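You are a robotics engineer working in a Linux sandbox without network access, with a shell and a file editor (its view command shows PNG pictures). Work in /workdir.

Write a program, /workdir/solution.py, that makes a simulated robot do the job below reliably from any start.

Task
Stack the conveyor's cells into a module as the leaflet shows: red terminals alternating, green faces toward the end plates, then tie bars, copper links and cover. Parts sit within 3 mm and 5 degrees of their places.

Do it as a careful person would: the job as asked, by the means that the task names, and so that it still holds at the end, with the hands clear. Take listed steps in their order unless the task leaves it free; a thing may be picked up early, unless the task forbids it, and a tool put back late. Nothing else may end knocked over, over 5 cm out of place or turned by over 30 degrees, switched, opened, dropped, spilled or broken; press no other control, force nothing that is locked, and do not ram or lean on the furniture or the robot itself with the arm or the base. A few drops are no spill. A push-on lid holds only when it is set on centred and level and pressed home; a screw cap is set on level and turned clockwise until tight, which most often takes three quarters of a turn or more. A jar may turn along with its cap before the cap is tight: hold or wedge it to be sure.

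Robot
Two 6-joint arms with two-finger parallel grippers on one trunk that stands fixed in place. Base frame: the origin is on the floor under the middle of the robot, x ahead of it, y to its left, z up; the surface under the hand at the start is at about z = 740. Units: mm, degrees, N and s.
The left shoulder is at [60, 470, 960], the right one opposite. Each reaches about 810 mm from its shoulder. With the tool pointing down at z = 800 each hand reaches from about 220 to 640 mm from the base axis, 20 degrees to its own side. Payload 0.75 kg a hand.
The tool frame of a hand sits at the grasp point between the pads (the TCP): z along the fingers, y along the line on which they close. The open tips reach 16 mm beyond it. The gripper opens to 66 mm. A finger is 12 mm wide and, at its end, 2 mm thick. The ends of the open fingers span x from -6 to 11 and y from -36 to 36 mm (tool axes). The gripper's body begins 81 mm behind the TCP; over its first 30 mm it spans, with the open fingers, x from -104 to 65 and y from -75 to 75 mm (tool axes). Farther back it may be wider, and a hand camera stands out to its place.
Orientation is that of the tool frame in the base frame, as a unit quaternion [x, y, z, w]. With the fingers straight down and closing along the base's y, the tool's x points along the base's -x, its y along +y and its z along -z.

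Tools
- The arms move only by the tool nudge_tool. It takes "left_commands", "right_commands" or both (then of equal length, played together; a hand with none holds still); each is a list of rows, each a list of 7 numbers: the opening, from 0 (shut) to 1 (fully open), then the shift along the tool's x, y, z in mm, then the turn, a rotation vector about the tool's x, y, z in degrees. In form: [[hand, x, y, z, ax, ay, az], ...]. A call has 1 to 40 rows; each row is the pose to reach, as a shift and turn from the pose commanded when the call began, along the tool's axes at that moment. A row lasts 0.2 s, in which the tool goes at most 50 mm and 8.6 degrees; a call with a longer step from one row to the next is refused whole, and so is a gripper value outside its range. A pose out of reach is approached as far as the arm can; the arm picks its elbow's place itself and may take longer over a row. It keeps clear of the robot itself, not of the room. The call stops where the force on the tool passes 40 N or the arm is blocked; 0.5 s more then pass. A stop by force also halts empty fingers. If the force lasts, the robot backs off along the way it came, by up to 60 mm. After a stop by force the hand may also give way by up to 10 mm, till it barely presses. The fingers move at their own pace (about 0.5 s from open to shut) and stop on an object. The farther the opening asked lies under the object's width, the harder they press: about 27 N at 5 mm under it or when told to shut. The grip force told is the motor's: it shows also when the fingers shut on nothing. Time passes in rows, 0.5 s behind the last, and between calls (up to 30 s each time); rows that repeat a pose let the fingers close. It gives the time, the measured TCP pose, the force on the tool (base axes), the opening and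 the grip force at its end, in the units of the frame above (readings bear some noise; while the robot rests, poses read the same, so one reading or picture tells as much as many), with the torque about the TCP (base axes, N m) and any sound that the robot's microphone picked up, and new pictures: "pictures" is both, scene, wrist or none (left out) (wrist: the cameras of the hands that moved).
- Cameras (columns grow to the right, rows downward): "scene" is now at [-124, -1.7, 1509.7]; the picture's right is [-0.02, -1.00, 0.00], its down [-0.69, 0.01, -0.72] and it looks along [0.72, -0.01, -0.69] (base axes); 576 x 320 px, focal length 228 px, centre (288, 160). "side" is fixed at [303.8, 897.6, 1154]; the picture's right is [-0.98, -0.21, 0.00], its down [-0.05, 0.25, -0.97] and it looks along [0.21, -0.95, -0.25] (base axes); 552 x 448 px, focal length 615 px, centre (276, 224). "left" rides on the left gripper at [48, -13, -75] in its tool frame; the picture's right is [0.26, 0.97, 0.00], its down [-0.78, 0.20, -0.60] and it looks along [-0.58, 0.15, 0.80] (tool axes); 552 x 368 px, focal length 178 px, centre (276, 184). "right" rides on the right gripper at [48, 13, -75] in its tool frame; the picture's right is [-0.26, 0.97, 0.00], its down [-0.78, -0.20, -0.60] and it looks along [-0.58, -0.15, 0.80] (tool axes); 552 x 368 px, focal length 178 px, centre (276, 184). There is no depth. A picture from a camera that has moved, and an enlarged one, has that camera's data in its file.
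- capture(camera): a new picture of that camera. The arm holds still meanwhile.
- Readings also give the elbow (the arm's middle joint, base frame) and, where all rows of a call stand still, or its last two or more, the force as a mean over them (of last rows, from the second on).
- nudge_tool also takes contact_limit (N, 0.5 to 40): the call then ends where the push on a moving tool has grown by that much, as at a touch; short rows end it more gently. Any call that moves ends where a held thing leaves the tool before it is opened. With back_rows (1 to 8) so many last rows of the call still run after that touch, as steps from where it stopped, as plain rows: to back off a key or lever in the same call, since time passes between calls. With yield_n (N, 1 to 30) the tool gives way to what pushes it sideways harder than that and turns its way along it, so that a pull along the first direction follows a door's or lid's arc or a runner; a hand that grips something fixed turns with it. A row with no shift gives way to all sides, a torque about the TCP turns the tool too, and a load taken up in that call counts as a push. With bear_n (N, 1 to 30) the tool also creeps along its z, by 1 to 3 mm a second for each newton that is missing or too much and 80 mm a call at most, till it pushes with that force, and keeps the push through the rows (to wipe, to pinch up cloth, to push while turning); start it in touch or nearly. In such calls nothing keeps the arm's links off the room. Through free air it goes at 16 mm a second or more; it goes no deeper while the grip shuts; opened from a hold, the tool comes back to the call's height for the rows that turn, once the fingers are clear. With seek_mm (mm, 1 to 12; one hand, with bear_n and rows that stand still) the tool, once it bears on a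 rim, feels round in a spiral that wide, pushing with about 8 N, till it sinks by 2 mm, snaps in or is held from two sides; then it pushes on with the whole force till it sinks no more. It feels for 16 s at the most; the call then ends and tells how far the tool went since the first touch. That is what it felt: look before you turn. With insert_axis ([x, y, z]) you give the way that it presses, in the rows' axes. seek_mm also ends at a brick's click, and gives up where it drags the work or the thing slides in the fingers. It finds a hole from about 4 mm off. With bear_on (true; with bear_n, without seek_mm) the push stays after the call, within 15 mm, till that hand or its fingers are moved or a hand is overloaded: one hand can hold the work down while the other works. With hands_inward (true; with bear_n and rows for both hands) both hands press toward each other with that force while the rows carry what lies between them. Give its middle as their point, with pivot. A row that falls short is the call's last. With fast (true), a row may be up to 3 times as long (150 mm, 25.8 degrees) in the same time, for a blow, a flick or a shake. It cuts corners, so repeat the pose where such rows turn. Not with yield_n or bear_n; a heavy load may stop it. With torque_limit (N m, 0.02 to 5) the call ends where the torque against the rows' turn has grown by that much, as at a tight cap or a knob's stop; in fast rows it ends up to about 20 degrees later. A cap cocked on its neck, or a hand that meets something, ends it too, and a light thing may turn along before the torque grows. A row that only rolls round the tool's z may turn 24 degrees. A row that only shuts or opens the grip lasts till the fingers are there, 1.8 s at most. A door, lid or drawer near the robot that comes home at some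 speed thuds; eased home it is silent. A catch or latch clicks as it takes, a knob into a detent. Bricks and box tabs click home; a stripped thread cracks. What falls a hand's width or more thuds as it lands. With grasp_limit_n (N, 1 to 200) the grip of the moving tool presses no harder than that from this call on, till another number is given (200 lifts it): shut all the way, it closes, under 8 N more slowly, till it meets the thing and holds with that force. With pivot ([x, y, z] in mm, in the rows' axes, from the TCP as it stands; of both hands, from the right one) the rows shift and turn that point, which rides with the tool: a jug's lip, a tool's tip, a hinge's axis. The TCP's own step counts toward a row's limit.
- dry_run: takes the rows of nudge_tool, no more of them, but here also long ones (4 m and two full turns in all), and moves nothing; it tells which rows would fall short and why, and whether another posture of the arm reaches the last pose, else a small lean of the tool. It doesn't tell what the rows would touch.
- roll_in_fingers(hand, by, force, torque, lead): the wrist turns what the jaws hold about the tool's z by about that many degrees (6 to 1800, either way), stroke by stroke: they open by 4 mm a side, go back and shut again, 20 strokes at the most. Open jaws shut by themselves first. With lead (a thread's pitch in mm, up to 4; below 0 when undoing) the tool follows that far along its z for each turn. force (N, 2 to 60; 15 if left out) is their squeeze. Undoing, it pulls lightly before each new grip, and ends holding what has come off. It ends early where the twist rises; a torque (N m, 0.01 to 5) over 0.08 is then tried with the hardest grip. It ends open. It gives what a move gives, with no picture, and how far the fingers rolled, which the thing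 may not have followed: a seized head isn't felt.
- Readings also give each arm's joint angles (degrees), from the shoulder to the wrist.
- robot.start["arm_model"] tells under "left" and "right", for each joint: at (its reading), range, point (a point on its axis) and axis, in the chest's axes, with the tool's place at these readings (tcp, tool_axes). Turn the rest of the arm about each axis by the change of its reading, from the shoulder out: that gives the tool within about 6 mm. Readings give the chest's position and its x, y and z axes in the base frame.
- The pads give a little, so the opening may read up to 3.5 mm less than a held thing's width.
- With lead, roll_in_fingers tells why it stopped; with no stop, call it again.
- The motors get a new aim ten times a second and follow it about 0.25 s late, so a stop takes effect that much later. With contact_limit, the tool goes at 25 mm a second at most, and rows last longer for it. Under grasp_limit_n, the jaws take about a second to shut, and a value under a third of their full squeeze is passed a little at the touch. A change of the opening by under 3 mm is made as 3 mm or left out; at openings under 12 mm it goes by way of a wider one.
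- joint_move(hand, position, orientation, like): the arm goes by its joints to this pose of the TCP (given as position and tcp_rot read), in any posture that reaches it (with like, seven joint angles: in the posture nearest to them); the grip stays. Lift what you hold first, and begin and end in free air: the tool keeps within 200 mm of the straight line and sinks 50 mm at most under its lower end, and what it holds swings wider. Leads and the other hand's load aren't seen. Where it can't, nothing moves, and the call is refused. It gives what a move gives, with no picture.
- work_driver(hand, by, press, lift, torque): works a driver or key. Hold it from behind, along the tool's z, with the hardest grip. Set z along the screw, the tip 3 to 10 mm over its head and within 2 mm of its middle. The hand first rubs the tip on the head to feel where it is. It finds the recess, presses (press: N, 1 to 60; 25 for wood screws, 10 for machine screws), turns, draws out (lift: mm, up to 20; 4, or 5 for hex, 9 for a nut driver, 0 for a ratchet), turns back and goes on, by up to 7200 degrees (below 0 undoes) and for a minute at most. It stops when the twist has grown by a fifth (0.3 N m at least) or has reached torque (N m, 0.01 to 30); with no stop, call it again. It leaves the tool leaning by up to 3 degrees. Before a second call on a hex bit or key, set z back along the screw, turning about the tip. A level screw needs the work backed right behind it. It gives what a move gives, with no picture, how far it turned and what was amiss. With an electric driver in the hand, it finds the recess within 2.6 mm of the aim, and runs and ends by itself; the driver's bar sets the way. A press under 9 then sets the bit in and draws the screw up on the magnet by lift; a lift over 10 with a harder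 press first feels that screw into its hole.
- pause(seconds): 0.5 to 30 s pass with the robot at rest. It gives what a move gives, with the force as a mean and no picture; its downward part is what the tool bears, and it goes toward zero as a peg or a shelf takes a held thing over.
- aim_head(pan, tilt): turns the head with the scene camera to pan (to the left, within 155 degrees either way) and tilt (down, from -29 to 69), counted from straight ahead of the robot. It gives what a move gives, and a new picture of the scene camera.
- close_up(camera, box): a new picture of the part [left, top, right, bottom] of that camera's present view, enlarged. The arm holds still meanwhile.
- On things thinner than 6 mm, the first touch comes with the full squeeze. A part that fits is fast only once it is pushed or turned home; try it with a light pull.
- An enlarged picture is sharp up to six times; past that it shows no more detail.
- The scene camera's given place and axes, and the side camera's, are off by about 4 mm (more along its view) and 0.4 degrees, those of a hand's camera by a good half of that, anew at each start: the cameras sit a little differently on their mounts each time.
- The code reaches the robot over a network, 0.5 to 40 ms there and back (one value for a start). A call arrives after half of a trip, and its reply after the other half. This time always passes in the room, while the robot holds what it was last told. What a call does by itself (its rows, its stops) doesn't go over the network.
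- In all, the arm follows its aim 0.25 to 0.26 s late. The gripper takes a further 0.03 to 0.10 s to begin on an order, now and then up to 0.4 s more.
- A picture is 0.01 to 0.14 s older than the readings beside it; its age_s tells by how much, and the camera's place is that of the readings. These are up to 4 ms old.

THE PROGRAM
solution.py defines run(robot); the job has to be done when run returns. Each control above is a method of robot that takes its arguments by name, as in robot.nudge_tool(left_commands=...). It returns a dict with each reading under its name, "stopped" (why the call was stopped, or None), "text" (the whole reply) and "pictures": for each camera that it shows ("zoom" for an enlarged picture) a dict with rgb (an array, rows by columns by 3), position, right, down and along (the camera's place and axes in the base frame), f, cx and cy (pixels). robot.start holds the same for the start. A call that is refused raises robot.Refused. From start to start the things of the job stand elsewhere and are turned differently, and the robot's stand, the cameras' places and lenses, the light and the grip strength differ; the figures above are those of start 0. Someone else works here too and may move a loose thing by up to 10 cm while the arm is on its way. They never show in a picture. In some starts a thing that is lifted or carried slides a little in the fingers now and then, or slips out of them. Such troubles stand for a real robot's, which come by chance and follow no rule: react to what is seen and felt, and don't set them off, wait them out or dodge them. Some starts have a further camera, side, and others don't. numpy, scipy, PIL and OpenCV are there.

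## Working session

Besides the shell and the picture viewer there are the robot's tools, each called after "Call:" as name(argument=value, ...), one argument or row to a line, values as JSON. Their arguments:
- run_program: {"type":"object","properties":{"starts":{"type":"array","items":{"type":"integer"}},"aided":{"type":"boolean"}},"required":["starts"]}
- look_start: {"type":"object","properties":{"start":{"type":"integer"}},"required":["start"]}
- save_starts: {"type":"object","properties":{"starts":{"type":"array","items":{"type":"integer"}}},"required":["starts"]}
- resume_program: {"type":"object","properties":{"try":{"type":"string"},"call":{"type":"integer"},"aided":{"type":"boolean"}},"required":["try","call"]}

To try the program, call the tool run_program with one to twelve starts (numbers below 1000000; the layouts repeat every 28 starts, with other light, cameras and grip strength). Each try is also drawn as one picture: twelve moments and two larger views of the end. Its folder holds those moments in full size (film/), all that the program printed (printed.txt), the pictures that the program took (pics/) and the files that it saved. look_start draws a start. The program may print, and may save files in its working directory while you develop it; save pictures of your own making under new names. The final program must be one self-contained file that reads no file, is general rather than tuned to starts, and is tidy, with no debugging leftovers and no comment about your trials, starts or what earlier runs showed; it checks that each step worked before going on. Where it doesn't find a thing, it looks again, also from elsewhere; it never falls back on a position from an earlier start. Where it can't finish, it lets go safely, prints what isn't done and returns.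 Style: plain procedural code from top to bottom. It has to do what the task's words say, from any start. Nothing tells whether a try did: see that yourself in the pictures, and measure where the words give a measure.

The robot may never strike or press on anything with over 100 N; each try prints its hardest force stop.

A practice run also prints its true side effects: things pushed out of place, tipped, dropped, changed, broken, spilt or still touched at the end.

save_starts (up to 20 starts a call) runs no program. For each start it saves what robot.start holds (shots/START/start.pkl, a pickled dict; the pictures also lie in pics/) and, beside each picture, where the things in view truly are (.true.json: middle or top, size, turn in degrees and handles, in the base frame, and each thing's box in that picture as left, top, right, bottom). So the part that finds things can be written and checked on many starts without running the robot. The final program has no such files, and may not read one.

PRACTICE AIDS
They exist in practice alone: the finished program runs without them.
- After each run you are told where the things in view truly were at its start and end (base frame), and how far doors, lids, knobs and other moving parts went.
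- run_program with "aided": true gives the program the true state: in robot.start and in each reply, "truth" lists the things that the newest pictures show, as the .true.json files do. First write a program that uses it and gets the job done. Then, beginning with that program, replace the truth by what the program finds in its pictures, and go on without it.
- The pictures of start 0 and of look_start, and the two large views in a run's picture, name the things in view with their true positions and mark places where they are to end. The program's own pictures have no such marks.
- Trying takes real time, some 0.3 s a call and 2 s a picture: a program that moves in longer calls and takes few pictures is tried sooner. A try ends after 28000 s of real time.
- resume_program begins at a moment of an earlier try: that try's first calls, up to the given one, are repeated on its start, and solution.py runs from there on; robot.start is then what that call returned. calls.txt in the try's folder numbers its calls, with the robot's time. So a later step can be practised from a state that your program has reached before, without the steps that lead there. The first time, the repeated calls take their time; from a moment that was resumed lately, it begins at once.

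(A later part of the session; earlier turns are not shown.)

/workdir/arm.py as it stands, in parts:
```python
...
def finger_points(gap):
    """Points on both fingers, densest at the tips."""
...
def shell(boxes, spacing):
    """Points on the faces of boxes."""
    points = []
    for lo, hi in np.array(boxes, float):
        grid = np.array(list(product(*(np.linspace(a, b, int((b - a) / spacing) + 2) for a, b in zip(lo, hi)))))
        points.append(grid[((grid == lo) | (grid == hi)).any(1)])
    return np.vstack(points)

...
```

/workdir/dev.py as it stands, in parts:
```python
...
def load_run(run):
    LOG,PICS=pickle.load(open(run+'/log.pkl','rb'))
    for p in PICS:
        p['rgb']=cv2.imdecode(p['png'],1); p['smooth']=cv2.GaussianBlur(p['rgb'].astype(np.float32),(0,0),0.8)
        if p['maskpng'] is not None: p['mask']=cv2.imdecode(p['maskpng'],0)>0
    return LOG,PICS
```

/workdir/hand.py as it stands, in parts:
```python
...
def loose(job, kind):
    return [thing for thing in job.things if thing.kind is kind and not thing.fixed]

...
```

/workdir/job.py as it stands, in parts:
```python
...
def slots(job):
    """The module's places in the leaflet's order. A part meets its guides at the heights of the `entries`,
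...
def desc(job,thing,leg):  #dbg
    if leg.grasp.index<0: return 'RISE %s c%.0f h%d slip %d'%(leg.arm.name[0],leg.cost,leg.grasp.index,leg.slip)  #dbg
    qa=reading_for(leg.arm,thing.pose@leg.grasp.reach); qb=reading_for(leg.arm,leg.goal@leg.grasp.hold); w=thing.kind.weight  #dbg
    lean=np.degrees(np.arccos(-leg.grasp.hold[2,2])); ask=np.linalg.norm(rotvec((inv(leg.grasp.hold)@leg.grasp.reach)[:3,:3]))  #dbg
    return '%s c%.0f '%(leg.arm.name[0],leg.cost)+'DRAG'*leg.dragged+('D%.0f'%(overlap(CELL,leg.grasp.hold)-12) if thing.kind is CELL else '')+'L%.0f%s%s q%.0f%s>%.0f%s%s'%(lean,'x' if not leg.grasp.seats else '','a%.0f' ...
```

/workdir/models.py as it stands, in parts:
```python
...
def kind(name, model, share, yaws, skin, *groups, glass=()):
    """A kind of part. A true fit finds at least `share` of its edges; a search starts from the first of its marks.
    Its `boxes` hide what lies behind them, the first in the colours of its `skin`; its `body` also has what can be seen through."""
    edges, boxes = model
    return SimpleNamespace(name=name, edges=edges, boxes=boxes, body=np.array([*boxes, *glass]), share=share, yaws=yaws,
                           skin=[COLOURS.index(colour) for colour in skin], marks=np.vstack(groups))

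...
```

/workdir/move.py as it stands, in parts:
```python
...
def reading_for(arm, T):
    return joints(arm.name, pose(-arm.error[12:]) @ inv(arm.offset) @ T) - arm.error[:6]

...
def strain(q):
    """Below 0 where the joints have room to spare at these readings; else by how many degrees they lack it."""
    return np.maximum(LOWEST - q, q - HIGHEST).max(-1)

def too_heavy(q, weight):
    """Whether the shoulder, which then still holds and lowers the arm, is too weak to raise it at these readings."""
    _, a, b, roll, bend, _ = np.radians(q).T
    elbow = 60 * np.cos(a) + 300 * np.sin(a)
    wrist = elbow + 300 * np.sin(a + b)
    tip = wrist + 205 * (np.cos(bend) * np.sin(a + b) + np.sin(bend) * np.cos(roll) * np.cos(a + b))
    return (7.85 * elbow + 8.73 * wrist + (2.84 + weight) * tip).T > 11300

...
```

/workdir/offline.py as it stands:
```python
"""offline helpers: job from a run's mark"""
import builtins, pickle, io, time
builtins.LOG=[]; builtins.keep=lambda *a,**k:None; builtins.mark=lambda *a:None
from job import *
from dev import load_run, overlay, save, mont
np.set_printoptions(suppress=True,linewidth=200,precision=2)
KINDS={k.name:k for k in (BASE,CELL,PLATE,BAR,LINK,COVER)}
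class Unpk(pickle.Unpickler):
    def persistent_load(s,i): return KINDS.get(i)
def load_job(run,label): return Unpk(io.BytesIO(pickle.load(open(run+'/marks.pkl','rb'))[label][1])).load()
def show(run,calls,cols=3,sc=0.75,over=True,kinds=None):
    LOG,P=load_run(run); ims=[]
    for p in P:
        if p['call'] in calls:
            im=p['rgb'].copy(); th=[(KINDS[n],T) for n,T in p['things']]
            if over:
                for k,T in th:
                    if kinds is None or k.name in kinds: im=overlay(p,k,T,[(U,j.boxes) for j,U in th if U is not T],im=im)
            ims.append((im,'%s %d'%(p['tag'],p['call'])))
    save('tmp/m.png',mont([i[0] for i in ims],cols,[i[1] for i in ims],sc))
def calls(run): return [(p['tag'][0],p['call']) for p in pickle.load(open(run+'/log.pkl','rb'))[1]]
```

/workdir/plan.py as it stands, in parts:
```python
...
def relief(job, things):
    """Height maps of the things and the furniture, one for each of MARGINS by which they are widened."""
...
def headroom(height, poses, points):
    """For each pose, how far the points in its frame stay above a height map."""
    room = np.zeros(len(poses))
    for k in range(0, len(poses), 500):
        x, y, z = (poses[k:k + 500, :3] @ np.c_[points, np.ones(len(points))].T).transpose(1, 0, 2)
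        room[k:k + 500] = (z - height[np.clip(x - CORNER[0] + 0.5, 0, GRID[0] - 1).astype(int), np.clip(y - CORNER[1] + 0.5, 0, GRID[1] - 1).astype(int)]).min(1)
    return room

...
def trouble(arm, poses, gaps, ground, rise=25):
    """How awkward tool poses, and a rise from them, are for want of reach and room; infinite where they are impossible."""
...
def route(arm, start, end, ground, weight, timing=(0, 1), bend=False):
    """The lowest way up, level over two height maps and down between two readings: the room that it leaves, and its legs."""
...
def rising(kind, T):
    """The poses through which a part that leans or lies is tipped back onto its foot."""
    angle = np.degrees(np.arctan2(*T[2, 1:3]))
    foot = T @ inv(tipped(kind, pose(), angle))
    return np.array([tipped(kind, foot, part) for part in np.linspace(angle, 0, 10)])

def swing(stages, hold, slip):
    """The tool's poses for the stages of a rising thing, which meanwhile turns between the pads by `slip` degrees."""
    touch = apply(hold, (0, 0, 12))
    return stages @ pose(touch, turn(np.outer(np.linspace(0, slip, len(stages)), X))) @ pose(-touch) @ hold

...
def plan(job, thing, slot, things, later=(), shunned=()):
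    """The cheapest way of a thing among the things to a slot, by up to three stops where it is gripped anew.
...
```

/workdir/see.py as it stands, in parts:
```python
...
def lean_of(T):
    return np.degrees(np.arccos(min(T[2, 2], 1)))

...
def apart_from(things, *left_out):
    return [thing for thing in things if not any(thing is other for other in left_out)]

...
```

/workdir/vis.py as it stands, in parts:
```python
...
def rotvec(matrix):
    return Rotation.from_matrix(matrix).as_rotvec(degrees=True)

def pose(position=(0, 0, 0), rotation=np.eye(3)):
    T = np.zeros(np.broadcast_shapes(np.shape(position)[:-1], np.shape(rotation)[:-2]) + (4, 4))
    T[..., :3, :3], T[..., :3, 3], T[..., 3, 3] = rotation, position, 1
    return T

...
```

```bash
cd /workdir && python3 - <<'EOF'
from offline import *
print([c for c in calls('runs/039_start119') if 395<c[1]<460])
LOG_,P=load_run('runs/039_start119')
for p in P:
    if 396<=p['call']<=408 and p['tag']=='left': print(p['call'],p['q'],p['tool'][:3,3],rotvec(p['tool'][:3,:3]@DOWN.T),p['held'] and (p['tool']@p['held'][1])[:3,3])
show('runs/039_start119',[397,399,401,403,405,407],3,0.75,kinds=['cell'])
EOF
awk '/^== s5/{f=1} /^== s6/{f=0} f' runs/039_start119/out.txt | grep -v "view_from" | cut -c1-200 | sed -n '71,110p'
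```

```text
[('l', 397), ('l', 399), ('l', 401), ('l', 403), ('l', 405), ('l', 407), ('s', 414), ('s', 415), ('s', 416), ('s', 417), ('l', 419), ('l', 421), ('l', 423), ('l', 425), ('l', 427), ('r', 432), ('r', 434), ('r', 436), ('r', 438), ('l', 441), ('l', 446), ('s', 450), ('s', 451), ('s', 452), ('s', 453), ('l', 455), ('l', 457), ('l', 459)]
397 [  6.17  -2.76 132.8   20.13  49.    84.81] [333.15 382.35 876.12] [-11.03  12.02  88.73] [332.56 379.31 816.92]
399 [ 14.47  -0.7  129.14  19.49  53.75  80.61] [322.82 341.17 881.29] [-7.95 14.45 75.07] [319.64 339.02 821.51]
401 [ 23.61   3.55 123.47  17.17  60.11  70.36] [308.82 300.52 882.81] [-3.24 16.46 53.5 ] [303.06 300.57 823.22]
403 [ 28.62   6.83 118.79  14.58  64.75  62.95] [304.04 280.52 884.25] [ 0.12 17.14 39.13] [296.86 282.26 825.4 ]
405 [ 36.08  10.59 111.55  10.06  71.77  51.31] [298.02 251.75 893.17] [ 4.54 17.04 17.17] [291.3  257.17 834.49]
407 [ 40.64  14.56 105.27   6.3   76.03  42.32] [302.01 230.75 895.47] [ 7.64 16.45  1.87] [296.76 238.63 836.88]
  travel left 84.0 [[46.0, 36.0, 97.0], [46.0, 36.0, 97.0], [43.0, 42.0, 94.0], [43.0, 42.0, 94.0]] 
  trace 0.3 [0.07 0.  ] [306. 226. 790.] 0 [306. 226. 790.] 0 [0.]
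  trace 0.3 [0.07 0.  ] [306. 226. 790.] 0 [306. 226. 790.] 0 [0.]
  trace 5 [0. 0.] [306. 226. 790.] 0 [306. 226. 790.] 0 [0.]
  trace 5 [0. 0.] [306. 226. 798.] 0 [306. 226. 798.] 0 [0.]
  trace 5 [0. 0.] [306. 226. 800.] 8 [306. 226. 800.] 8 [0.]
  trace 5 [0. 0.] [305. 222. 807.] 45 [305. 222. 807.] 45 [0.]
  trace 5 [0. 0.] [308. 237. 881.] 80 [308. 237. 881.] 80 [0.]
  trace 5 [0. 0.] [303. 213. 823.] 90 [303. 213. 823.] 90 [0.]
  travel left 84.0 [[42.0, 43.0, 93.0], [42.0, 43.0, 93.0], [-10.0, 97.0, 91.0], [-10.0, 97.0, 91.0]] 
  travel right 151.0 [[-12.0, 91.0, 97.0], [-12.0, 91.0, 97.0], [2.0, 106.0, 69.0], [2.0, 106.0, 69.0]] 
  trace 0.3 [ 0.29 -0.57] [262. 194. 790.] 0 [306. 226. 790.] 0 [-0.71]
  trace 0.3 [ 0.07 -0.6 ] [237. 248. 740.] 0 [237. 248. 740.] 0 [-0.6]
  trace 5 [ 0.   -0.71] [306. 226. 790.] 0 [306. 226. 790.] 0 [-0.71]
  trace 5 [0. 0.] [237. 248. 850.] 0 [237. 248. 850.] 0 [0.]
  trace 5 [0. 0.] [244. 246. 859.] 45 [244. 246. 859.] 45 [0.]
  trace 5 [0.12 0.03] [230. 231. 814.] 25 [230. 231. 814.] 25 [0.04]
  trace 5 [0. 0.] [242. 249. 863.] 90 [242. 249. 863.] 90 [0.]
  trace 5 [0.18 0.  ] [236. 200. 846.] 81 [240. 204. 851.] 80 [0.02]
  travel right 75.0 [[2.0, 106.0, 69.0], [2.0, 106.0, 69.0], [44.0, 40.0, 93.0], [44.0, 40.0, 93.0]] 
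  trace 0.3 [0.07 0.  ] [306. 226. 790.] 0 [306. 226. 790.] 0 [0.]
  trace 0.3 [0.07 0.  ] [306. 226. 790.] 0 [306. 226. 790.] 0 [0.]
  trace 5 [0. 0.] [306. 226. 790.] 0 [306. 226. 790.] 0 [0.]
  trace 5 [0. 0.] [306. 226. 798.] 0 [306. 226. 798.] 0 [0.]
  trace 5 [0. 0.] [306. 226. 800.] 8 [306. 226. 800.] 8 [0.]
  trace 5 [0. 0.] [305. 222. 807.] 45 [305. 222. 807.] 45 [0.]
  trace 5 [0. 0.] [308. 237. 881.] 80 [308. 237. 881.] 80 [0.]
  trace 5 [0. 0.] [303. 213. 823.] 90 [303. 213. 823.] 90 [0.]
  travel right 126.0 [[44.0, 39.0, 94.0], [44.0, 39.0, 94.0], [-19.0, 128.0, 68.0], [-19.0, 128.0, 68.0]] 
  trace 0.3 [0.07 0.  ] [306. 226. 790.] 0 [306. 226. 790.] 0 [0.]
  trace 0.3 [0.07 0.  ] [306. 226. 790.] 0 [306. 226. 790.] 0 [0.]
  trace 5 [0. 0.] [306. 226. 790.] 0 [306. 226. 790.] 0 [0.]
  trace 5 [0. 0.] [306. 226. 798.] 0 [306. 226. 798.] 0 [0.]
  trace 5 [0. 0.] [306. 226. 800.] 8 [306. 226. 800.] 8 [0.]
  trace 5 [0. 0.] [305. 222. 807.] 45 [305. 222. 807.] 45 [0.]
  trace 5 [0. 0.] [308. 237. 881.] 80 [308. 237. 881.] 80 [0.]
  trace 5 [0. 0.] [303. 213. 823.] 90 [303. 213. 823.] 90 [0.]
  travel right 188.0 [[-20.0, 129.0, 68.0], [-20.0, 129.0, 68.0], [41.0, 45.0, 91.0], [41.0, 45.0, 91.0]] 
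  trace 0.3 [0.07 0.  ] [306. 226. 790.] 0 [306. 226. 790.] 0 [0.]
  trace 0.3 [0.07 0.  ] [306. 226. 790.] 0 [306. 226. 790.] 0 [0.]
```

View /workdir/tmp/m.png

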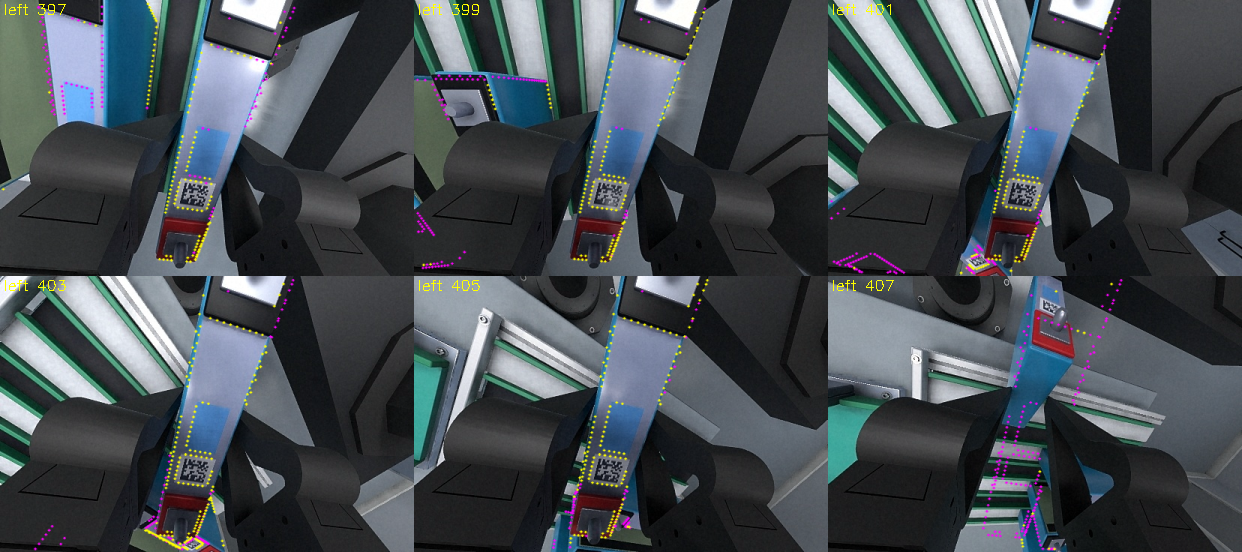

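```bash
cd /workdir && python3 - <<'EOF'
from offline import *
show('runs/039_start119',[417,421,423,438,441,446],3,0.75,kinds=['cell'])
EOF
awk '/^== s5/{f=1} /^== s6/{f=0} f' runs/039_start119/out.txt | grep -v "view_from" | cut -c1-200 | sed -n '111,135p'
```

```text
  trace 5 [0. 0.] [306. 226. 790.] 0 [306. 226. 790.] 0 [0.]
  trace 5 [0. 0.] [306. 226. 798.] 0 [306. 226. 798.] 0 [0.]
  trace 5 [0. 0.] [306. 226. 800.] 8 [306. 226. 800.] 8 [0.]
  trace 5 [0. 0.] [305. 222. 807.] 45 [305. 222. 807.] 45 [0.]
  trace 5 [0. 0.] [308. 237. 881.] 80 [308. 237. 881.] 80 [0.]
  trace 5 [0. 0.] [303. 213. 823.] 90 [303. 213. 823.] 90 [0.]
  travel right 186.0 [[41.0, 46.0, 91.0], [41.0, 46.0, 91.0], [-12.0, 99.0, 90.0], [-12.0, 99.0, 90.0]] 
  travel left 117.0 [[-11.0, 97.0, 91.0], [-11.0, 97.0, 91.0], [27.0, 71.0, 81.0], [27.0, 71.0, 81.0]] 
  trace 0.3 [ 0.51 -0.04] [299. 298. 790.] 0 [306. 226. 790.] 0 [-0.32]
  trace 0.3 [0.51 0.14] [342. 303. 790.] 0 [351. 281. 790.] 0 [0.14]
  trace 5 [ 0.21 -0.31] [292. 223. 780.] 25 [306. 226. 790.] 0 [-0.32]
  trace 5 [0.41 0.2 ] [353. 284. 804.] 12 [351. 281. 798.] 0 [0.28]
  trace 5 [ 0.44 -0.12] [327. 244. 805.] 23 [344. 251. 803.] 21 [0.32]
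  trace 5 [0.31 0.17] [290. 273. 806.] 49 [295. 273. 807.] 40 [0.3]
  trace 5 [0.52 0.19] [350. 298. 811.] 82 [368. 304. 811.] 85 [0.35]
  trace 5 [0.56 0.18] [357. 306. 805.] 90 [371. 305. 811.] 90 [0.31]
FOUND cell [356.55 306.32 804.77] 90 [ 50.82  80.33 -34.08  56.57 -64.73 -56.83]
PLAN RISE l c9 h-84 slip 30 cell [356.55 306.32 804.77]
  travel left 42.0 [[27.0, 71.0, 81.0], [27.0, 71.0, 81.0], [-6.0, 133.0, 45.0], [-3.0, 135.0, 40.0]] 
   >> 442 nudge_tool stopped in row 38 (left hand): the force on the tool passed its limit at 49 N (the readings are from after the stop); the commanded pose is now the measured one
STOP [253.67 217.09 907.48] [ 60.68  -8.12 132.45 -19.54  42.85 -98.04] 19.9
carry: stopped in row 38 (left hand): the force on the tool passed its limit at 49 N (the readings are from after the stop); the commanded pose is now the measured one
FAILED
PLAN RISE l c10 h-63 slip 45 cell [356.55 306.32 804.77]
  travel left 35.0 [[-14.0, 128.0, 52.0], [-14.0, 128.0, 52.0], [-6.0, 133.0, 45.0], [-3.0, 135.0, 40.0]] 
```

View /workdir/tmp/m.png

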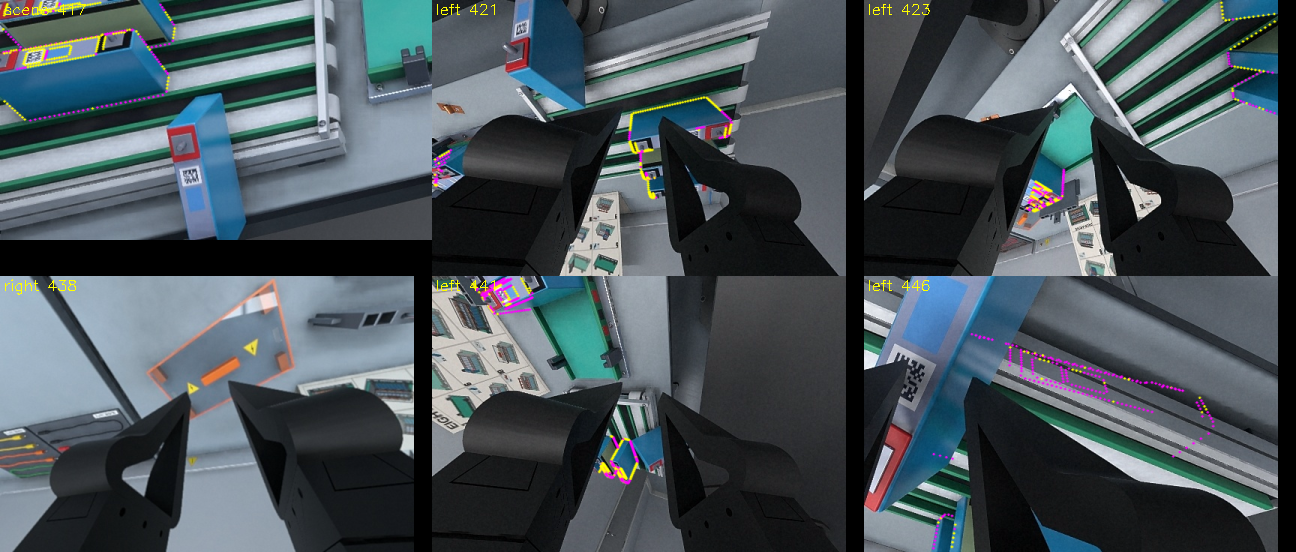

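View /workdir/runs/039_start117/film.png

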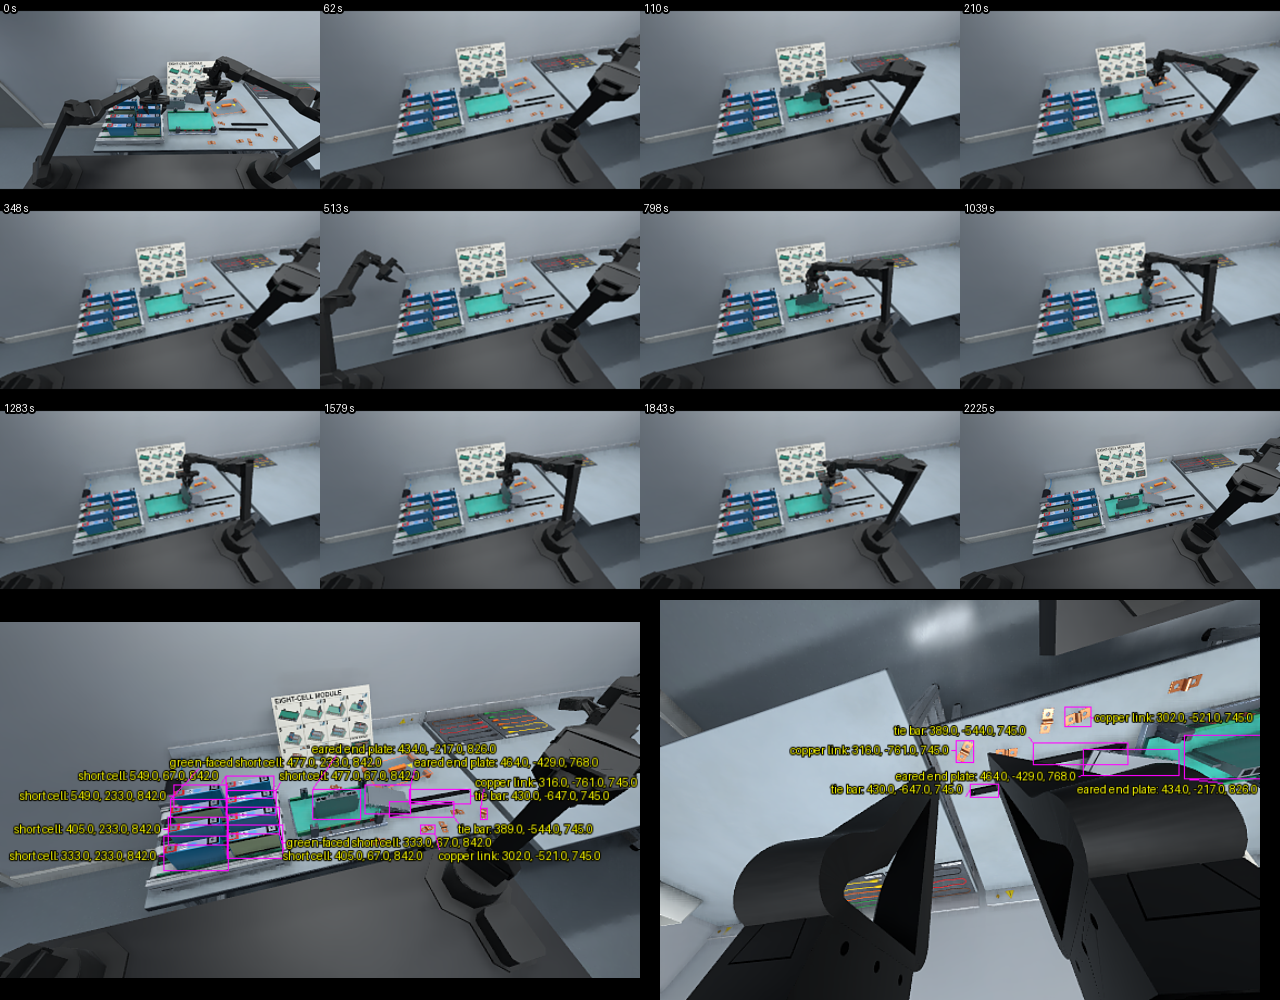

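```bash
cd /workdir
awk '/^== s8/{f=1} f' runs/039_start132/out.txt | grep -E "PLAN|travel|routes|watch|carry" | cut -c1-170 | head -40
```

```text
PLAN l c16 D49L8 q29>37H(-121,307,50) cell [480.21 230.42 790.  ]
  travel right 94.0 [[31.0, 64.0, 87.0], [31.0, 64.0, 87.0], [-12.0, 99.0, 93.0], [-12.0, 99.0, 93.0]] 
  travel left 28.0 [[-11.0, 98.0, 91.0], [-11.0, 98.0, 91.0], [23.0, 83.0, 70.0], [23.0, 83.0, 70.0]] 
  routes [(24, 34), (24, 40), (24, 42), (23, 30), (23, 35), (23, 37)]
  travel left 23.0 [[27.0, 88.0, 60.0], [26.0, 88.0, 62.0], [35.0, 71.0, 80.0], [36.0, 73.0, 76.0]] 
  watch -1.2 -1.4 [463.18 212.21 823.34]
  watch -1.2 -1.3 [449.36 195.55 823.19]
  watch -1.2 -1.2 [428.91 176.   823.15]
  watch -1.5 -1.4 [409.74 157.14 823.41]
  watch 24.4 -6.7 [395.67 142.24 797.75]
carry: the cell hangs too low
  routes [(36, 28), (36, 31), (36, 33), (23, 21), (23, 23), (23, 25)]
  travel left 23.0 [[30.0, 79.0, 75.0], [29.0, 77.0, 79.0], [33.0, 68.0, 84.0], [34.0, 71.0, 80.0]] 
  watch 0.9 0.1 [390.45 135.47 821.07]
  watch -1.3 -1.8 [375.73 119.15 823.11]
  watch -1.5 -1.9 [366.09 107.29 823.22]
  watch -1.1 -1.9 [357.95  94.   823.19]
  watch -1.9 -3.1 [349.01  81.65 831.61]
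  watch -7.5 -9.3 [337.4   61.26 842.04]
PLAN l c16 D49L8 q29>37H(-49,307,50) cell [335.47  65.33 790.  ]
  travel left 32.0 [[33.0, 66.0, 86.0], [33.0, 66.0, 86.0], [22.0, 85.0, 66.0], [22.0, 85.0, 66.0]] 
  routes [(23, 13), (23, 13), (23, 13), (23, 13), (23, 13), (23, 13)]
  travel left 23.0 [[28.0, 88.0, 58.0], [26.0, 86.0, 62.0], [34.0, 72.0, 67.0], [36.0, 74.0, 64.0]] 
  watch -0.3 -0.4 [355.69  65.19 834.06]
  watch -7.6 -8.4 [395.2   64.34 841.44]
PLAN l c15 D47L23 q31>24(-121,307,50) cell [406.61  65.73 790.  ]
  travel left 30.0 [[32.0, 68.0, 73.0], [32.0, 68.0, 73.0], [23.0, 86.0, 56.0], [23.0, 86.0, 56.0]] 
  routes [(23, 13), (23, 13), (23, 13), (23, 13), (23, 13), (23, 13)]
  travel left 23.0 [[29.0, 87.0, 48.0], [27.0, 86.0, 52.0], [19.0, 99.0, 45.0], [22.0, 101.0, 41.0]] 
  watch 3.9 3.6 [386.74  64.17 830.01]
  watch 1.1 0.9 [351.7   62.72 832.22]
PLAN l c16 D49L8 q29>37H(-49,307,50) cell [335.47  66.13 790.  ]
  travel left 99.0 [[14.0, 98.0, 51.0], [14.0, 98.0, 51.0], [22.0, 85.0, 66.0], [22.0, 85.0, 66.0]] 
  routes [(24, 13), (24, 13), (24, 13), (23, 13), (23, 13), (23, 13)]
  travel left 23.0 [[27.0, 89.0, 58.0], [25.0, 87.0, 61.0], [34.0, 72.0, 67.0], [36.0, 74.0, 64.0]] 
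  watch -1.8 -2.3 [355.8   65.71 835.71]
  watch -8.5 -9.5 [393.08  61.55 842.59]
PLAN l c15 D46L30 q30>22(-121,307,50) cell [406.82  64.95 790.  ]
  travel left 27.0 [[32.0, 69.0, 73.0], [32.0, 69.0, 73.0], [21.0, 93.0, 50.0], [21.0, 93.0, 50.0]] 
  routes [(23, 13), (23, 13), (23, 13), (23, 13), (23, 13), (23, 13)]
```

```bash
cd /workdir && cat > a46.py <<'EOF'
from offline import *
import plan as PL, job as J
job=load_job('runs/039_start132','end')
thing=loose(job,CELL)[0]; slot=job.slots[8]; thing.failures=[]
real=PL.route_cost
def rc(arm,start,end,ground,weight):
    c=real(arm,start,end,ground,weight); print('   route',arm.name,start.round(),end.round(),too_heavy(np.array([start,end]),weight),round(c,1),round(route(arm,start,end,ground,weight)[0])if c<np.inf else route(arm,start,end,ground,weight)[0]); return c
PL.route_cost=rc
for x in (335,406):
    thing.pose[0,3]=x
    t=time.time(); leg=plan(job,thing,slot,job.things); print(x,J.desc(job,thing,leg),time.time()-t)
EOF
python3 a46.py 2>&1 | awk '{k=$0; if(n<14||!/route/) print; n++; if(!/route/) n=0}' | cut -c1-170
```

```text
   route right [ 62.  55.  41.   4.  77. 155.] [ 43.  58.  39.  -7. 102.  47.] [ True  True] inf -13.946335274914645
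   route right [ 63.  53.  47.  -0.  72. 157.] [ 43.  58.  39.  -7. 102.  47.] [ True  True] 6.6 14
   route right [ 63.  52.  46.  -0.  73. 157.] [43. 54. 44. -4. 98. 47.] [ True  True] inf 5.778957341627574
   route right [ 62.  55.  41.   4.  77. -25.] [  43.   58.   39.   -7.  102. -133.] [ True  True] inf -13.946335274914759
   route right [ 63.  53.  47.  -0.  72. -23.] [  43.   58.   39.   -7.  102. -133.] [ True  True] 6.6 14
   route right [ 62.  55.  40.   4.  78. 155.] [ 44.  58.  36.  -7. 104.  47.] [ True  True] inf -21.181964781126112
   route right [ 63.  53.  47.   1.  72. 146.] [ 43.  58.  39.  -7. 102.  47.] [ True  True] 6.1 14
   route right [ 63.  52.  46.  -0.  73. -23.] [  43.   54.   44.   -4.   98. -133.] [ True  True] inf 5.778957341628029
   route right [ 62.  55.  42.   3.  76. 165.] [ 43.  58.  39.  -7. 102.  47.] [ True  True] inf -7.398700978966076
   route right [ 62.  55.  42.   3.  76. -15.] [  43.   58.   39.   -7.  102. -133.] [ True  True] inf -7.398700978965962
   route right [ 63.  52.  46.   1.  73. 146.] [43. 54. 44. -4. 98. 47.] [ True  True] inf 6.835340164211402
   route right [ 62.  55.  40.   4.  78. -25.] [  44.   58.   36.   -7.  104. -133.] [ True  True] inf -21.181964781126567
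   route right [ 63.  53.  47.   1.  72. -34.] [  43.   58.   39.   -7.  102. -133.] [ True  True] 6.1 14
   route right [ 64.  53.  46.  -2.  73. -12.] [  43.   58.   39.   -7.  102. -133.] [ True  True] 10.5 10
335 l c16 D49L8 q29>37H(-49,307,50) 1.478226661682129
   route left [ 36.  27. 102.  64.  38.  80.] [ 66.  62.  38. -44.  50. -84.] [False  True] 2.0 23
   route left [35. 29. 99. 62. 43. 85.] [ 66.  62.  38. -44.  50. -84.] [False  True] 2.1 23
   route left [ 37.  26. 105.  68.  34.  74.] [ 66.  62.  38. -44.  50. -84.] [False  True] 2.0 23
   route left [ 43.  31.  89.  23.  45. 121.] [ 50.  21. 101.  22.  41. 128.] [False False] 0.2 28
406 l c15 D47L23 q31>24(-121,307,50) 0.7475888729095459
```

```bash
cd /workdir && cat > a47.py <<'EOF'
from offline import *
import plan as PL, job as J
job=load_job('runs/039_start117','end')
thing=max(loose(job,PLATE),key=lambda t:lean_of(t.pose)); print(thing.pose, job.base.pose[:3,3], thing.failures)
stages,ground=rising(thing.kind,thing.pose),relief(job,apart_from(job.things,thing))
print(stages[-1],headroom(ground[0],stages,shell(thing.kind.body,12)))
print([(t.kind.name,t.pose[:3,3].round().tolist()) for t in job.things if np.linalg.norm(t.pose[:2,3]-(500,-440))<260])
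for arm,way,slip in product(job.arms[1:],thing.kind.hinges,(-30,0,30)):
    poses=swing(stages,way.hold,slip); q=reading_for(arm,poses)
    if strain(q).max()<10: print(way.index,slip,'strain %.0f jump %.0f'%(strain(q).max(),np.abs(np.diff(q,axis=0)).max()),poses[[0,-1],2,2],trouble(arm,poses,np.full(10,way.gap),ground), headroom(ground[0],poses[:1],finger_points(way.gap)),headroom(ground[1],poses[:1],HAND_POINTS))
print([c for c in calls('runs/039_start117') if 75<c[1]<185])
EOF
python3 a47.py 2>&1 | cut -c1-200; grep -n -A12 "LOST end plate \[ 461" runs/039_start117/out.txt | cut -c1-150
```

```text
[[  -0.22    0.02    0.97  410.57]
 [  -0.96    0.15   -0.22 -412.17]
 [  -0.16   -0.99   -0.01  769.13]
 [   0.      0.      0.      1.  ]] [ 458.74 -241.51  740.  ] [('right', 24), ('right', 9)]
[[  -0.22    0.97   -0.04  402.01]
 [  -0.96   -0.23   -0.15 -408.74]
 [  -0.16    0.      0.99  760.24]
 [   0.      0.      0.      1.  ]] [-1.42 -1.26 -1.26 -1.26 -1.26 -1.26 -1.26 -1.26 -1.26 -1.26]
[('base', [459.0, -242.0, 740.0]), ('cover', [608.0, -541.0, 740.0]), ('tie bar', [396.0, -547.0, 740.0]), ('tie bar', [438.0, -651.0, 740.0]), ('copper link', [451.0, -453.0, 740.0]), ('copper link',
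-1 -30 strain 5 jump 60 [-0.95 -0.7 ] [ inf 0.   0.   0.   0.   0.   0.39  inf  inf  inf] [-2.] [66.56]
-2 -30 strain 4 jump 55 [-0.91 -0.78] [ inf 0.   0.   0.   0.   0.   0.   0.22 1.58  inf] [-2.61] [47.58]
-2 30 strain 10 jump 352 [-0.91  0.13] [inf  0.  0.  0. inf inf inf inf inf inf] [-2.61] [47.58]
-3 -30 strain -1 jump 20 [-0.85 -0.86] [ inf 0.   0.   0.   0.   0.   0.   0.   0.13 1.36] [-3.11] [27.83]
-4 -30 strain -0 jump 14 [-0.78 -0.91] [ inf 0.1  0.   0.   0.   0.   0.   0.   0.   0.16] [-3.5] [7.66]
-4 0 strain 9 jump 92 [-0.78 -0.6 ] [ inf 0.   0.   0.   0.   0.   0.09  inf  inf  inf] [-3.5] [7.66]
-22 -30 strain 6 jump 60 [-0.95 -0.7 ] [ inf  inf  inf  inf  inf 1.51 0.39  inf  inf  inf] [-2.] [43.93]
-22 30 strain 9 jump 111 [-0.95  0.26] [ inf  inf  inf 0.94  inf 0.72  inf  inf  inf  inf] [-2.] [43.93]
-23 -30 strain 6 jump 55 [-0.91 -0.78] [ inf  inf  inf  inf  inf  inf 1.38 0.25 1.58  inf] [-2.61] [32.47]
-23 30 strain 9 jump 129 [-0.91  0.13] [inf inf inf inf inf inf inf inf inf inf] [-2.61] [32.47]
-24 -30 strain 6 jump 20 [-0.85 -0.86] [ inf  inf  inf  inf  inf  inf  inf 1.22 0.14 1.36] [-3.11] [20.17]
-25 -30 strain 6 jump 14 [-0.78 -0.91] [ inf  inf  inf  inf  inf  inf  inf  inf 1.03 0.16] [-3.5] [7.25]
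-25 0 strain 9 jump 92 [-0.78 -0.6 ] [ inf  inf  inf  inf  inf  inf 0.71  inf  inf  inf] [-3.5] [7.25]
[('r', 80), ('s', 87), ('s', 88), ('s', 89), ('s', 90), ('r', 92), ('r', 94), ('r', 96), ('r', 98), ('r', 100), ('r', 102), ('r', 104), ('l', 109), ('l', 111), ('r', 114), ('r', 116), ('r', 118), ('r'
103:LOST end plate [ 461.95 -366.78  831.  ]
104-  travel right 274.0 [[13.0, 73.0, 98.0], [13.0, 73.0, 98.0], [-11.0, 99.0, 93.0], [-11.0, 99.0, 93.0]] 
105-  trace 0.3 [ 0.55 -0.02] [ 491. -336.  764.] 0 [ 462. -367.  764.] 0 [0.25]
106-  trace 0.3 [0.39 0.41] [ 440. -410.  740.] 0 [ 417. -389.  740.] 0 [0.35]
107-  trace 5 [0.46 0.23] [ 463. -364.  769.] 15 [ 462. -367.  764.] 0 [0.25]
108-  trace 5 [0.31 0.37] [ 433. -384.  761.] 1 [ 417. -389.  764.] 0 [0.49]
109-  trace 5 [0.46 0.48] [ 400. -399.  776.] 56 [ 397. -380.  770.] 45 [0.71]
110-  trace 5 [0.4  0.63] [ 391. -384.  773.] 49 [ 386. -373.  770.] 43 [0.7]
111-  trace 5 [0.43 0.38] [ 428. -390.  816.] 82 [ 434. -381.  812.] 90 [0.56]
112-  trace 5 [0.5  0.49] [ 412. -381.  778.] 82 [ 406. -370.  773.] 80 [0.65]
113-  travel right 185.0 [[-12.0, 99.0, 93.0], [-12.0, 99.0, 93.0], [4.0, 103.0, 73.0], [4.0, 103.0, 73.0]] 
114-  trace 0.3 [0.47 0.  ] [ 442. -376.  764.] 0 [ 462. -367.  764.] 0 [-0.]
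115-  trace 0.3 [ 0.6  -0.01] [ 442. -370.  764.] 0 [ 461. -368.  764.] 0 [-0.]
```

```bash
cd /workdir && cat vis.py | sed -n 100,244p; cat harness.py
```

```text
        rows.append(line(a, b, out * np.sign(out @ (a - corners.mean(0))), normal, normal, colour, spacing, weight))
    return np.vstack(rows)

def rectangle(x0, x1, y0, y1, z, colour, spacing, weight=1.0):
    return patch([(x0, y0, z), (x1, y0, z), (x1, y1, z), (x0, y1, z)], Z, colour, spacing, weight)

def ring(centre, radius, colour, count=16, weight=1.0, normal=Z, across=X):
    a = np.arange(count)[:, None] * 2 * np.pi / count
    out = np.cos(a) * across + np.sin(a) * np.cross(normal, across)
    return np.c_[centre + radius * out, np.cross(normal, out), out, np.tile(np.r_[normal, normal, unit(colour), weight], (count, 1))]

def hole(centre, radius, depth, colour, count=16, weight=1.0):
    """The outline of what is seen through an upright hole: parts of its upper and lower rims."""
    rows = []
    for z, up in ((0, Z), (-depth, -Z)):
        rim = ring(np.array(centre, float) + z * Z, radius, colour, count, weight)
        rim[:, 6:9] *= -1
        rim[:, 9:12], rim[:, 12:15] = up, rim[:, 6:9]
        rows.append(rim)
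    return np.vstack(rows)

def rod(base, radius, height, colour, spacing, axis=Z, across=X, weight=1.0, sides=12):
    """The flanks of a round rod."""
    rows, step = [], 2 * np.pi / sides
    radial = lambda a: np.cos(a) * across + np.sin(a) * np.cross(axis, across)
    for a in np.arange(sides) * step:
        start = np.array(base, float) + radius * radial(a)
        rows.append(line(start, start + height * axis, radial(a), radial(a - step / 2), radial(a + step / 2), colour, spacing, weight))
    return np.vstack(rows)

def placed(edges, T):
    out = edges.copy()
    out[:, :15] = (edges[:, :15].reshape(-1, 3) @ T[:3, :3].T).reshape(-1, 15)
    out[:, :3] += T[:3, 3]
    return out

def hidden(eye, points, solids):
    """Which points lie behind one of the solids, each a pose with an array of boxes."""
    blocked = np.zeros(len(points), bool)
    for T, boxes in solids:
        start = apply(inv(T), eye)
        way = apply(inv(T), points) - start
        way[np.abs(way) < 1e-9] = 1e-9
        t = (np.asarray(boxes, float)[None] - start) / way[:, None, None]
        enter, leave = t.min(2).max(2), t.max(2).min(2)
        blocked |= ((enter < leave) & (enter < 1) & (leave > 0)).any(1)
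    return blocked

def visible_edges(pic, edges, T, solids):
    """Picks the edge samples in view; gives their rows, pixels, outward normals and sensitivity to a step of T."""
    e, eye = placed(edges, T), pic['pose'][:3, 3]
    view = unit(eye - e[:, :3])
    face1, face2 = (view * e[:, 9:12]).sum(1), (view * e[:, 12:15]).sum(1)
    flat = (e[:, 9:12] * e[:, 12:15]).sum(1) > 0.999
    keep = np.where(flat, face1 > 0.2, (face1 * face2 < 0) & (np.maximum(face1, face2) > 0.08)) & (np.abs((view * e[:, 3:6]).sum(1)) < 0.96)
    uv, size = project(pic, e[:, :3]), np.array(pic['rgb'].shape[1::-1])
    keep &= (uv > 3).all(1) & (uv < size - 4).all(1) & (-view @ pic['pose'][:3, 2] > 0.1)
    index = np.flatnonzero(keep)
    if 'mask' in pic:
        index = index[~pic['mask'][uv[index, 1].astype(int), uv[index, 0].astype(int)]]
    index = index[~hidden(eye, e[index, :3] + 0.9 * e[index, 6:9] + 0.6 * view[index], solids)]
    e, uv = e[index], uv[index]
    along = unit(project(pic, e[:, :3] + 0.1 * e[:, 3:6]) - uv)
    normal = along[:, ::-1] * [1, -1]
    normal *= np.sign((normal * (project(pic, e[:, :3] + 0.1 * e[:, 6:9]) - uv)).sum(1))[:, None]
    local = apply(inv(pic['pose']), e[:, :3])
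    slope = np.c_[normal, -(normal * local[:, :2]).sum(1) / local[:, 2]] * (pic['f'] / local[:, 2:]) @ pic['pose'][:3, :3].T
    return index, uv, normal, np.c_[slope, np.cross(e[:, :3] - T[:3, 3], slope) * np.pi / 180]

def edge_strength(pic, uv, normal, colour, reach):
    """How well the colour step of each sample shows at each pixel of its normal, from 0 to 1."""
    offsets = np.arange(-reach - 1, reach + 2)[None, :, None]
    def profile(side):
        at = (uv[:, None] + offsets * normal[:, None] + side * (normal[:, ::-1] * [1, -1])[:, None]).astype(np.float32)
        return cv2.remap(pic['smooth'], at[..., 0], at[..., 1], cv2.INTER_LINEAR, borderMode=cv2.BORDER_REPLICATE)
    left, right = profile(-1), profile(1)
    both = left + right
    step, cross = (both[:, :-2] - both[:, 2:]) / 4, (left - right)[:, 1:-1] / 2
    signed = colour.any(1)[:, None]
    value = np.where(signed, np.einsum('nsc,nc->ns', step, colour), np.linalg.norm(step, axis=2))
    value = np.maximum(value - 0.4 * np.where(signed, np.abs(np.einsum('nsc,nc->ns', cross, colour)), np.linalg.norm(cross, axis=2)), 0)
    return value / (value + 6)

def find_edges(pics, edges, T, solids, reach):
    found = []
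    for pic in pics:
        index, uv, normal, J = visible_edges(pic, edges, T, solids)
        if len(index):
            found.append((J, edges[index, 18], edge_strength(pic, uv, normal, edges[index, 15:18], reach)))
    return [np.concatenate(column) for column in zip(*found)] if found else None

def peaks(strength):
    """Strength at the local maxima, 0 elsewhere, and their places to a fraction of a pixel."""
    a, b, c = strength[:, :-2], strength[:, 1:-1], strength[:, 2:]
    top = (b > a) & (b >= c) & (b > 0.2)
    place = np.arange(b.shape[1]) - b.shape[1] // 2 + np.where(top, 0.5 * (a - c) / np.minimum(a - 2 * b + c, -1e-6), 0)
    return np.where(top, b, 0), place

def settle(J, weight, height, place, step, pull, precision, widths):
    """Robust least squares of a step against the nearest strong edges. Gives step, score and information."""
    rows = np.arange(len(J))
    for width in widths:
        miss = place - (J @ step)[:, None]
        merit = height ** 2 * np.exp(-0.5 * (miss / width) ** 2)
        best = merit.argmax(1)
        w = weight * merit[rows, best] / max(width, 1.0) ** 2
        information = (J.T * w) @ J
        step = np.linalg.solve(information + precision, (J.T * w) @ place[rows, best] + precision @ pull)
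    near = np.exp(-0.5 * (miss[rows, best] / 1.5) ** 2)
    return step, (weight * height[rows, best] * near).sum(), information, (weight * near * (height[rows, best] > 0)).sum() / (weight.sum() + 5)

def fit(pics, model, guess, spread, others=()):
    """Fits a model's pose to the edges in the pictures, near a guess with the covariance `spread`.
    Gives the pose, the share of its edges that were found (less where few are in view), and the information that the pictures held."""
    edges, boxes = model.edges, model.boxes
    precision, T = np.linalg.inv(spread), guess
    root = np.linalg.cholesky(spread)
    draws = np.random.default_rng(0).normal(size=(1500, 6)) @ root.T
    for scale in (1.0, 0.3, 0, 0):
        solids = [(T, boxes), *others]
        found = find_edges(pics, edges, T, solids, 6)
        if found is None:
            return guess, 0.0, np.zeros((6, 6))
        J, weight, strength = found
        pull, starts, blur = difference(guess, T), [np.zeros(6)], 1.5
        sway = scale * np.median(np.linalg.norm(J @ root, axis=1))
        if sway > 1.2:
            reach = int(min(3.5 * sway + 6, 120))
            J, weight, strength = find_edges(pics, edges, T, solids, reach)
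            blur = max(1.5, sway / 4)
            some = np.arange(0, len(J), len(J) // 400 + 1)
            wide = cv2.dilate(strength[some], np.ones((1, 2 * int(blur / 2) + 1)))
            wide = cv2.GaussianBlur(wide, (0, 1), blur)
            at = np.clip(np.rint(J[some] @ (scale * draws.T)).astype(int) + reach, 0, 2 * reach)
            score = weight[some] @ np.take_along_axis(wide, at, 1)
            starts += list(scale * draws[np.argsort(-score)[:6]])
        height, place = peaks(strength)
        widths = np.r_[np.geomspace(1.5 * blur, 1.2, 6), 1.0, 1.0]
        results = [settle(J, weight, height, place, s, pull, precision, widths) for s in starts]
        step, _, information, share = max(results, key=lambda r: r[1] - 0.5 * (r[0] - pull) @ precision @ (r[0] - pull))
        T = moved(T, step)
    return T, share, information

def spread(shift, tilt, yaw=None):
    return np.diag(np.r_[np.broadcast_to(shift, 3), tilt, tilt, tilt if yaw is None else yaw] ** 2.0)
import sys, pickle, traceback, base64, zlib, io, time
np.set_printoptions(suppress=True, linewidth=200, precision=2)
KINDS = {k.name: k for k in (BASE, CELL, PLATE, BAR, LINK, COVER)}
LOG, PICS, MARKS, JOBS = [], [], {}, []
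class Counted:
    def __init__(s, robot, calls): s.r, s.calls, s.Refused, s.start, s.time, s.wall, s.t0 = robot, calls, robot.Refused, robot.start, 0, {}, time.time()
    def __getattr__(s, name):
        def call(**kw):
            s.calls += 1
            t0 = time.time()
            reply = getattr(s.r, name)(**kw)
            s.wall[name] = s.wall.get(name, 0) + time.time() - t0
            s.time = reply.get('time_s', s.time)
            extra = [l for l in reply.get('text', '').splitlines() if not l.startswith(('time_s', 'left_', 'right_', 'chest', 'head pan', 'left joints', 'right joints', 'stops so'))]
            if extra and 'time_s' in reply: print('   >>', s.calls, name, ' | '.join(extra)[:400])
            return reply
        return call
class Pk(pickle.Pickler):
    def persistent_id(s, o):
        if isinstance(o, Counted): return 'robot'
        if isinstance(o, SimpleNamespace) and KINDS.get(getattr(o, 'name', None)) is o: return o.name
        if isinstance(o, np.ndarray) and o.ndim == 3 and o.size > 50000: return 'none'
class Unpk(pickle.Unpickler):
    def persistent_load(s, i): return ROBOT if i == 'robot' else KINDS.get(i)
def mark(job, label):
    b = io.BytesIO(); Pk(b).dump(job)
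    while label in MARKS: label += "'"
    MARKS[label] = (ROBOT.calls, b.getvalue()); JOBS[:] = [job]
    print('== %s call %d t %.0f wall %.0f cpu %.0f' % (label, ROBOT.calls, ROBOT.time, time.time() - ROBOT.t0, time.process_time()), {k: round(v) for k, v in ROBOT.wall.items()})
def keep(tag, pic, **more):
    PICS.append(dict(tag=tag, call=ROBOT.calls, **{k: v for k, v in pic.items() if k not in ('smooth', 'maps', 'rgb', 'mask')}, **more,
                     png=cv2.imencode('.jpg', pic['rgb'], [1, 95])[1], maskpng=cv2.imencode('.png', pic['mask'].astype(np.uint8))[1] if 'mask' in pic else None))
real_run = run
def one_thread():
    import ctypes, os
    print('env', {k: v for k, v in os.environ.items() if 'THREAD' in k}, cv2.getNumThreads(), os.cpu_count())
        lib = ctypes.CDLL(path)
        for name in ('scipy_openblas_set_num_threads64_', 'scipy_openblas_set_num_threads'):
            if hasattr(lib, name): print(name, getattr(lib, name.replace('set', 'get'))()); getattr(lib, name)(1)
    cv2.setNumThreads(1)
def run(robot):
    global ROBOT
    ROBOT = Counted(robot, RESUME[0] if RESUME else 0)
    out, sys.stdout = sys.stdout, open('out.txt', 'w', buffering=1)
    try:
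        try: one_thread()
        except Exception as e: print(e)
        if RESUME: go_on(Unpk(io.BytesIO(zlib.decompress(base64.b64decode(RESUME[1])))).load())
        else: real_run(ROBOT)
    except Exception:
        traceback.print_exc(file=sys.stdout); out.write('EXC ' + traceback.format_exc().splitlines()[-1][:150] + '\n')
    finally:
        if JOBS: mark(JOBS[0], 'end')
        sys.stdout.close(); sys.stdout = out
        pickle.dump(MARKS, open('marks.pkl', 'wb')); pickle.dump((LOG, PICS), open('log.pkl', 'wb'))
```

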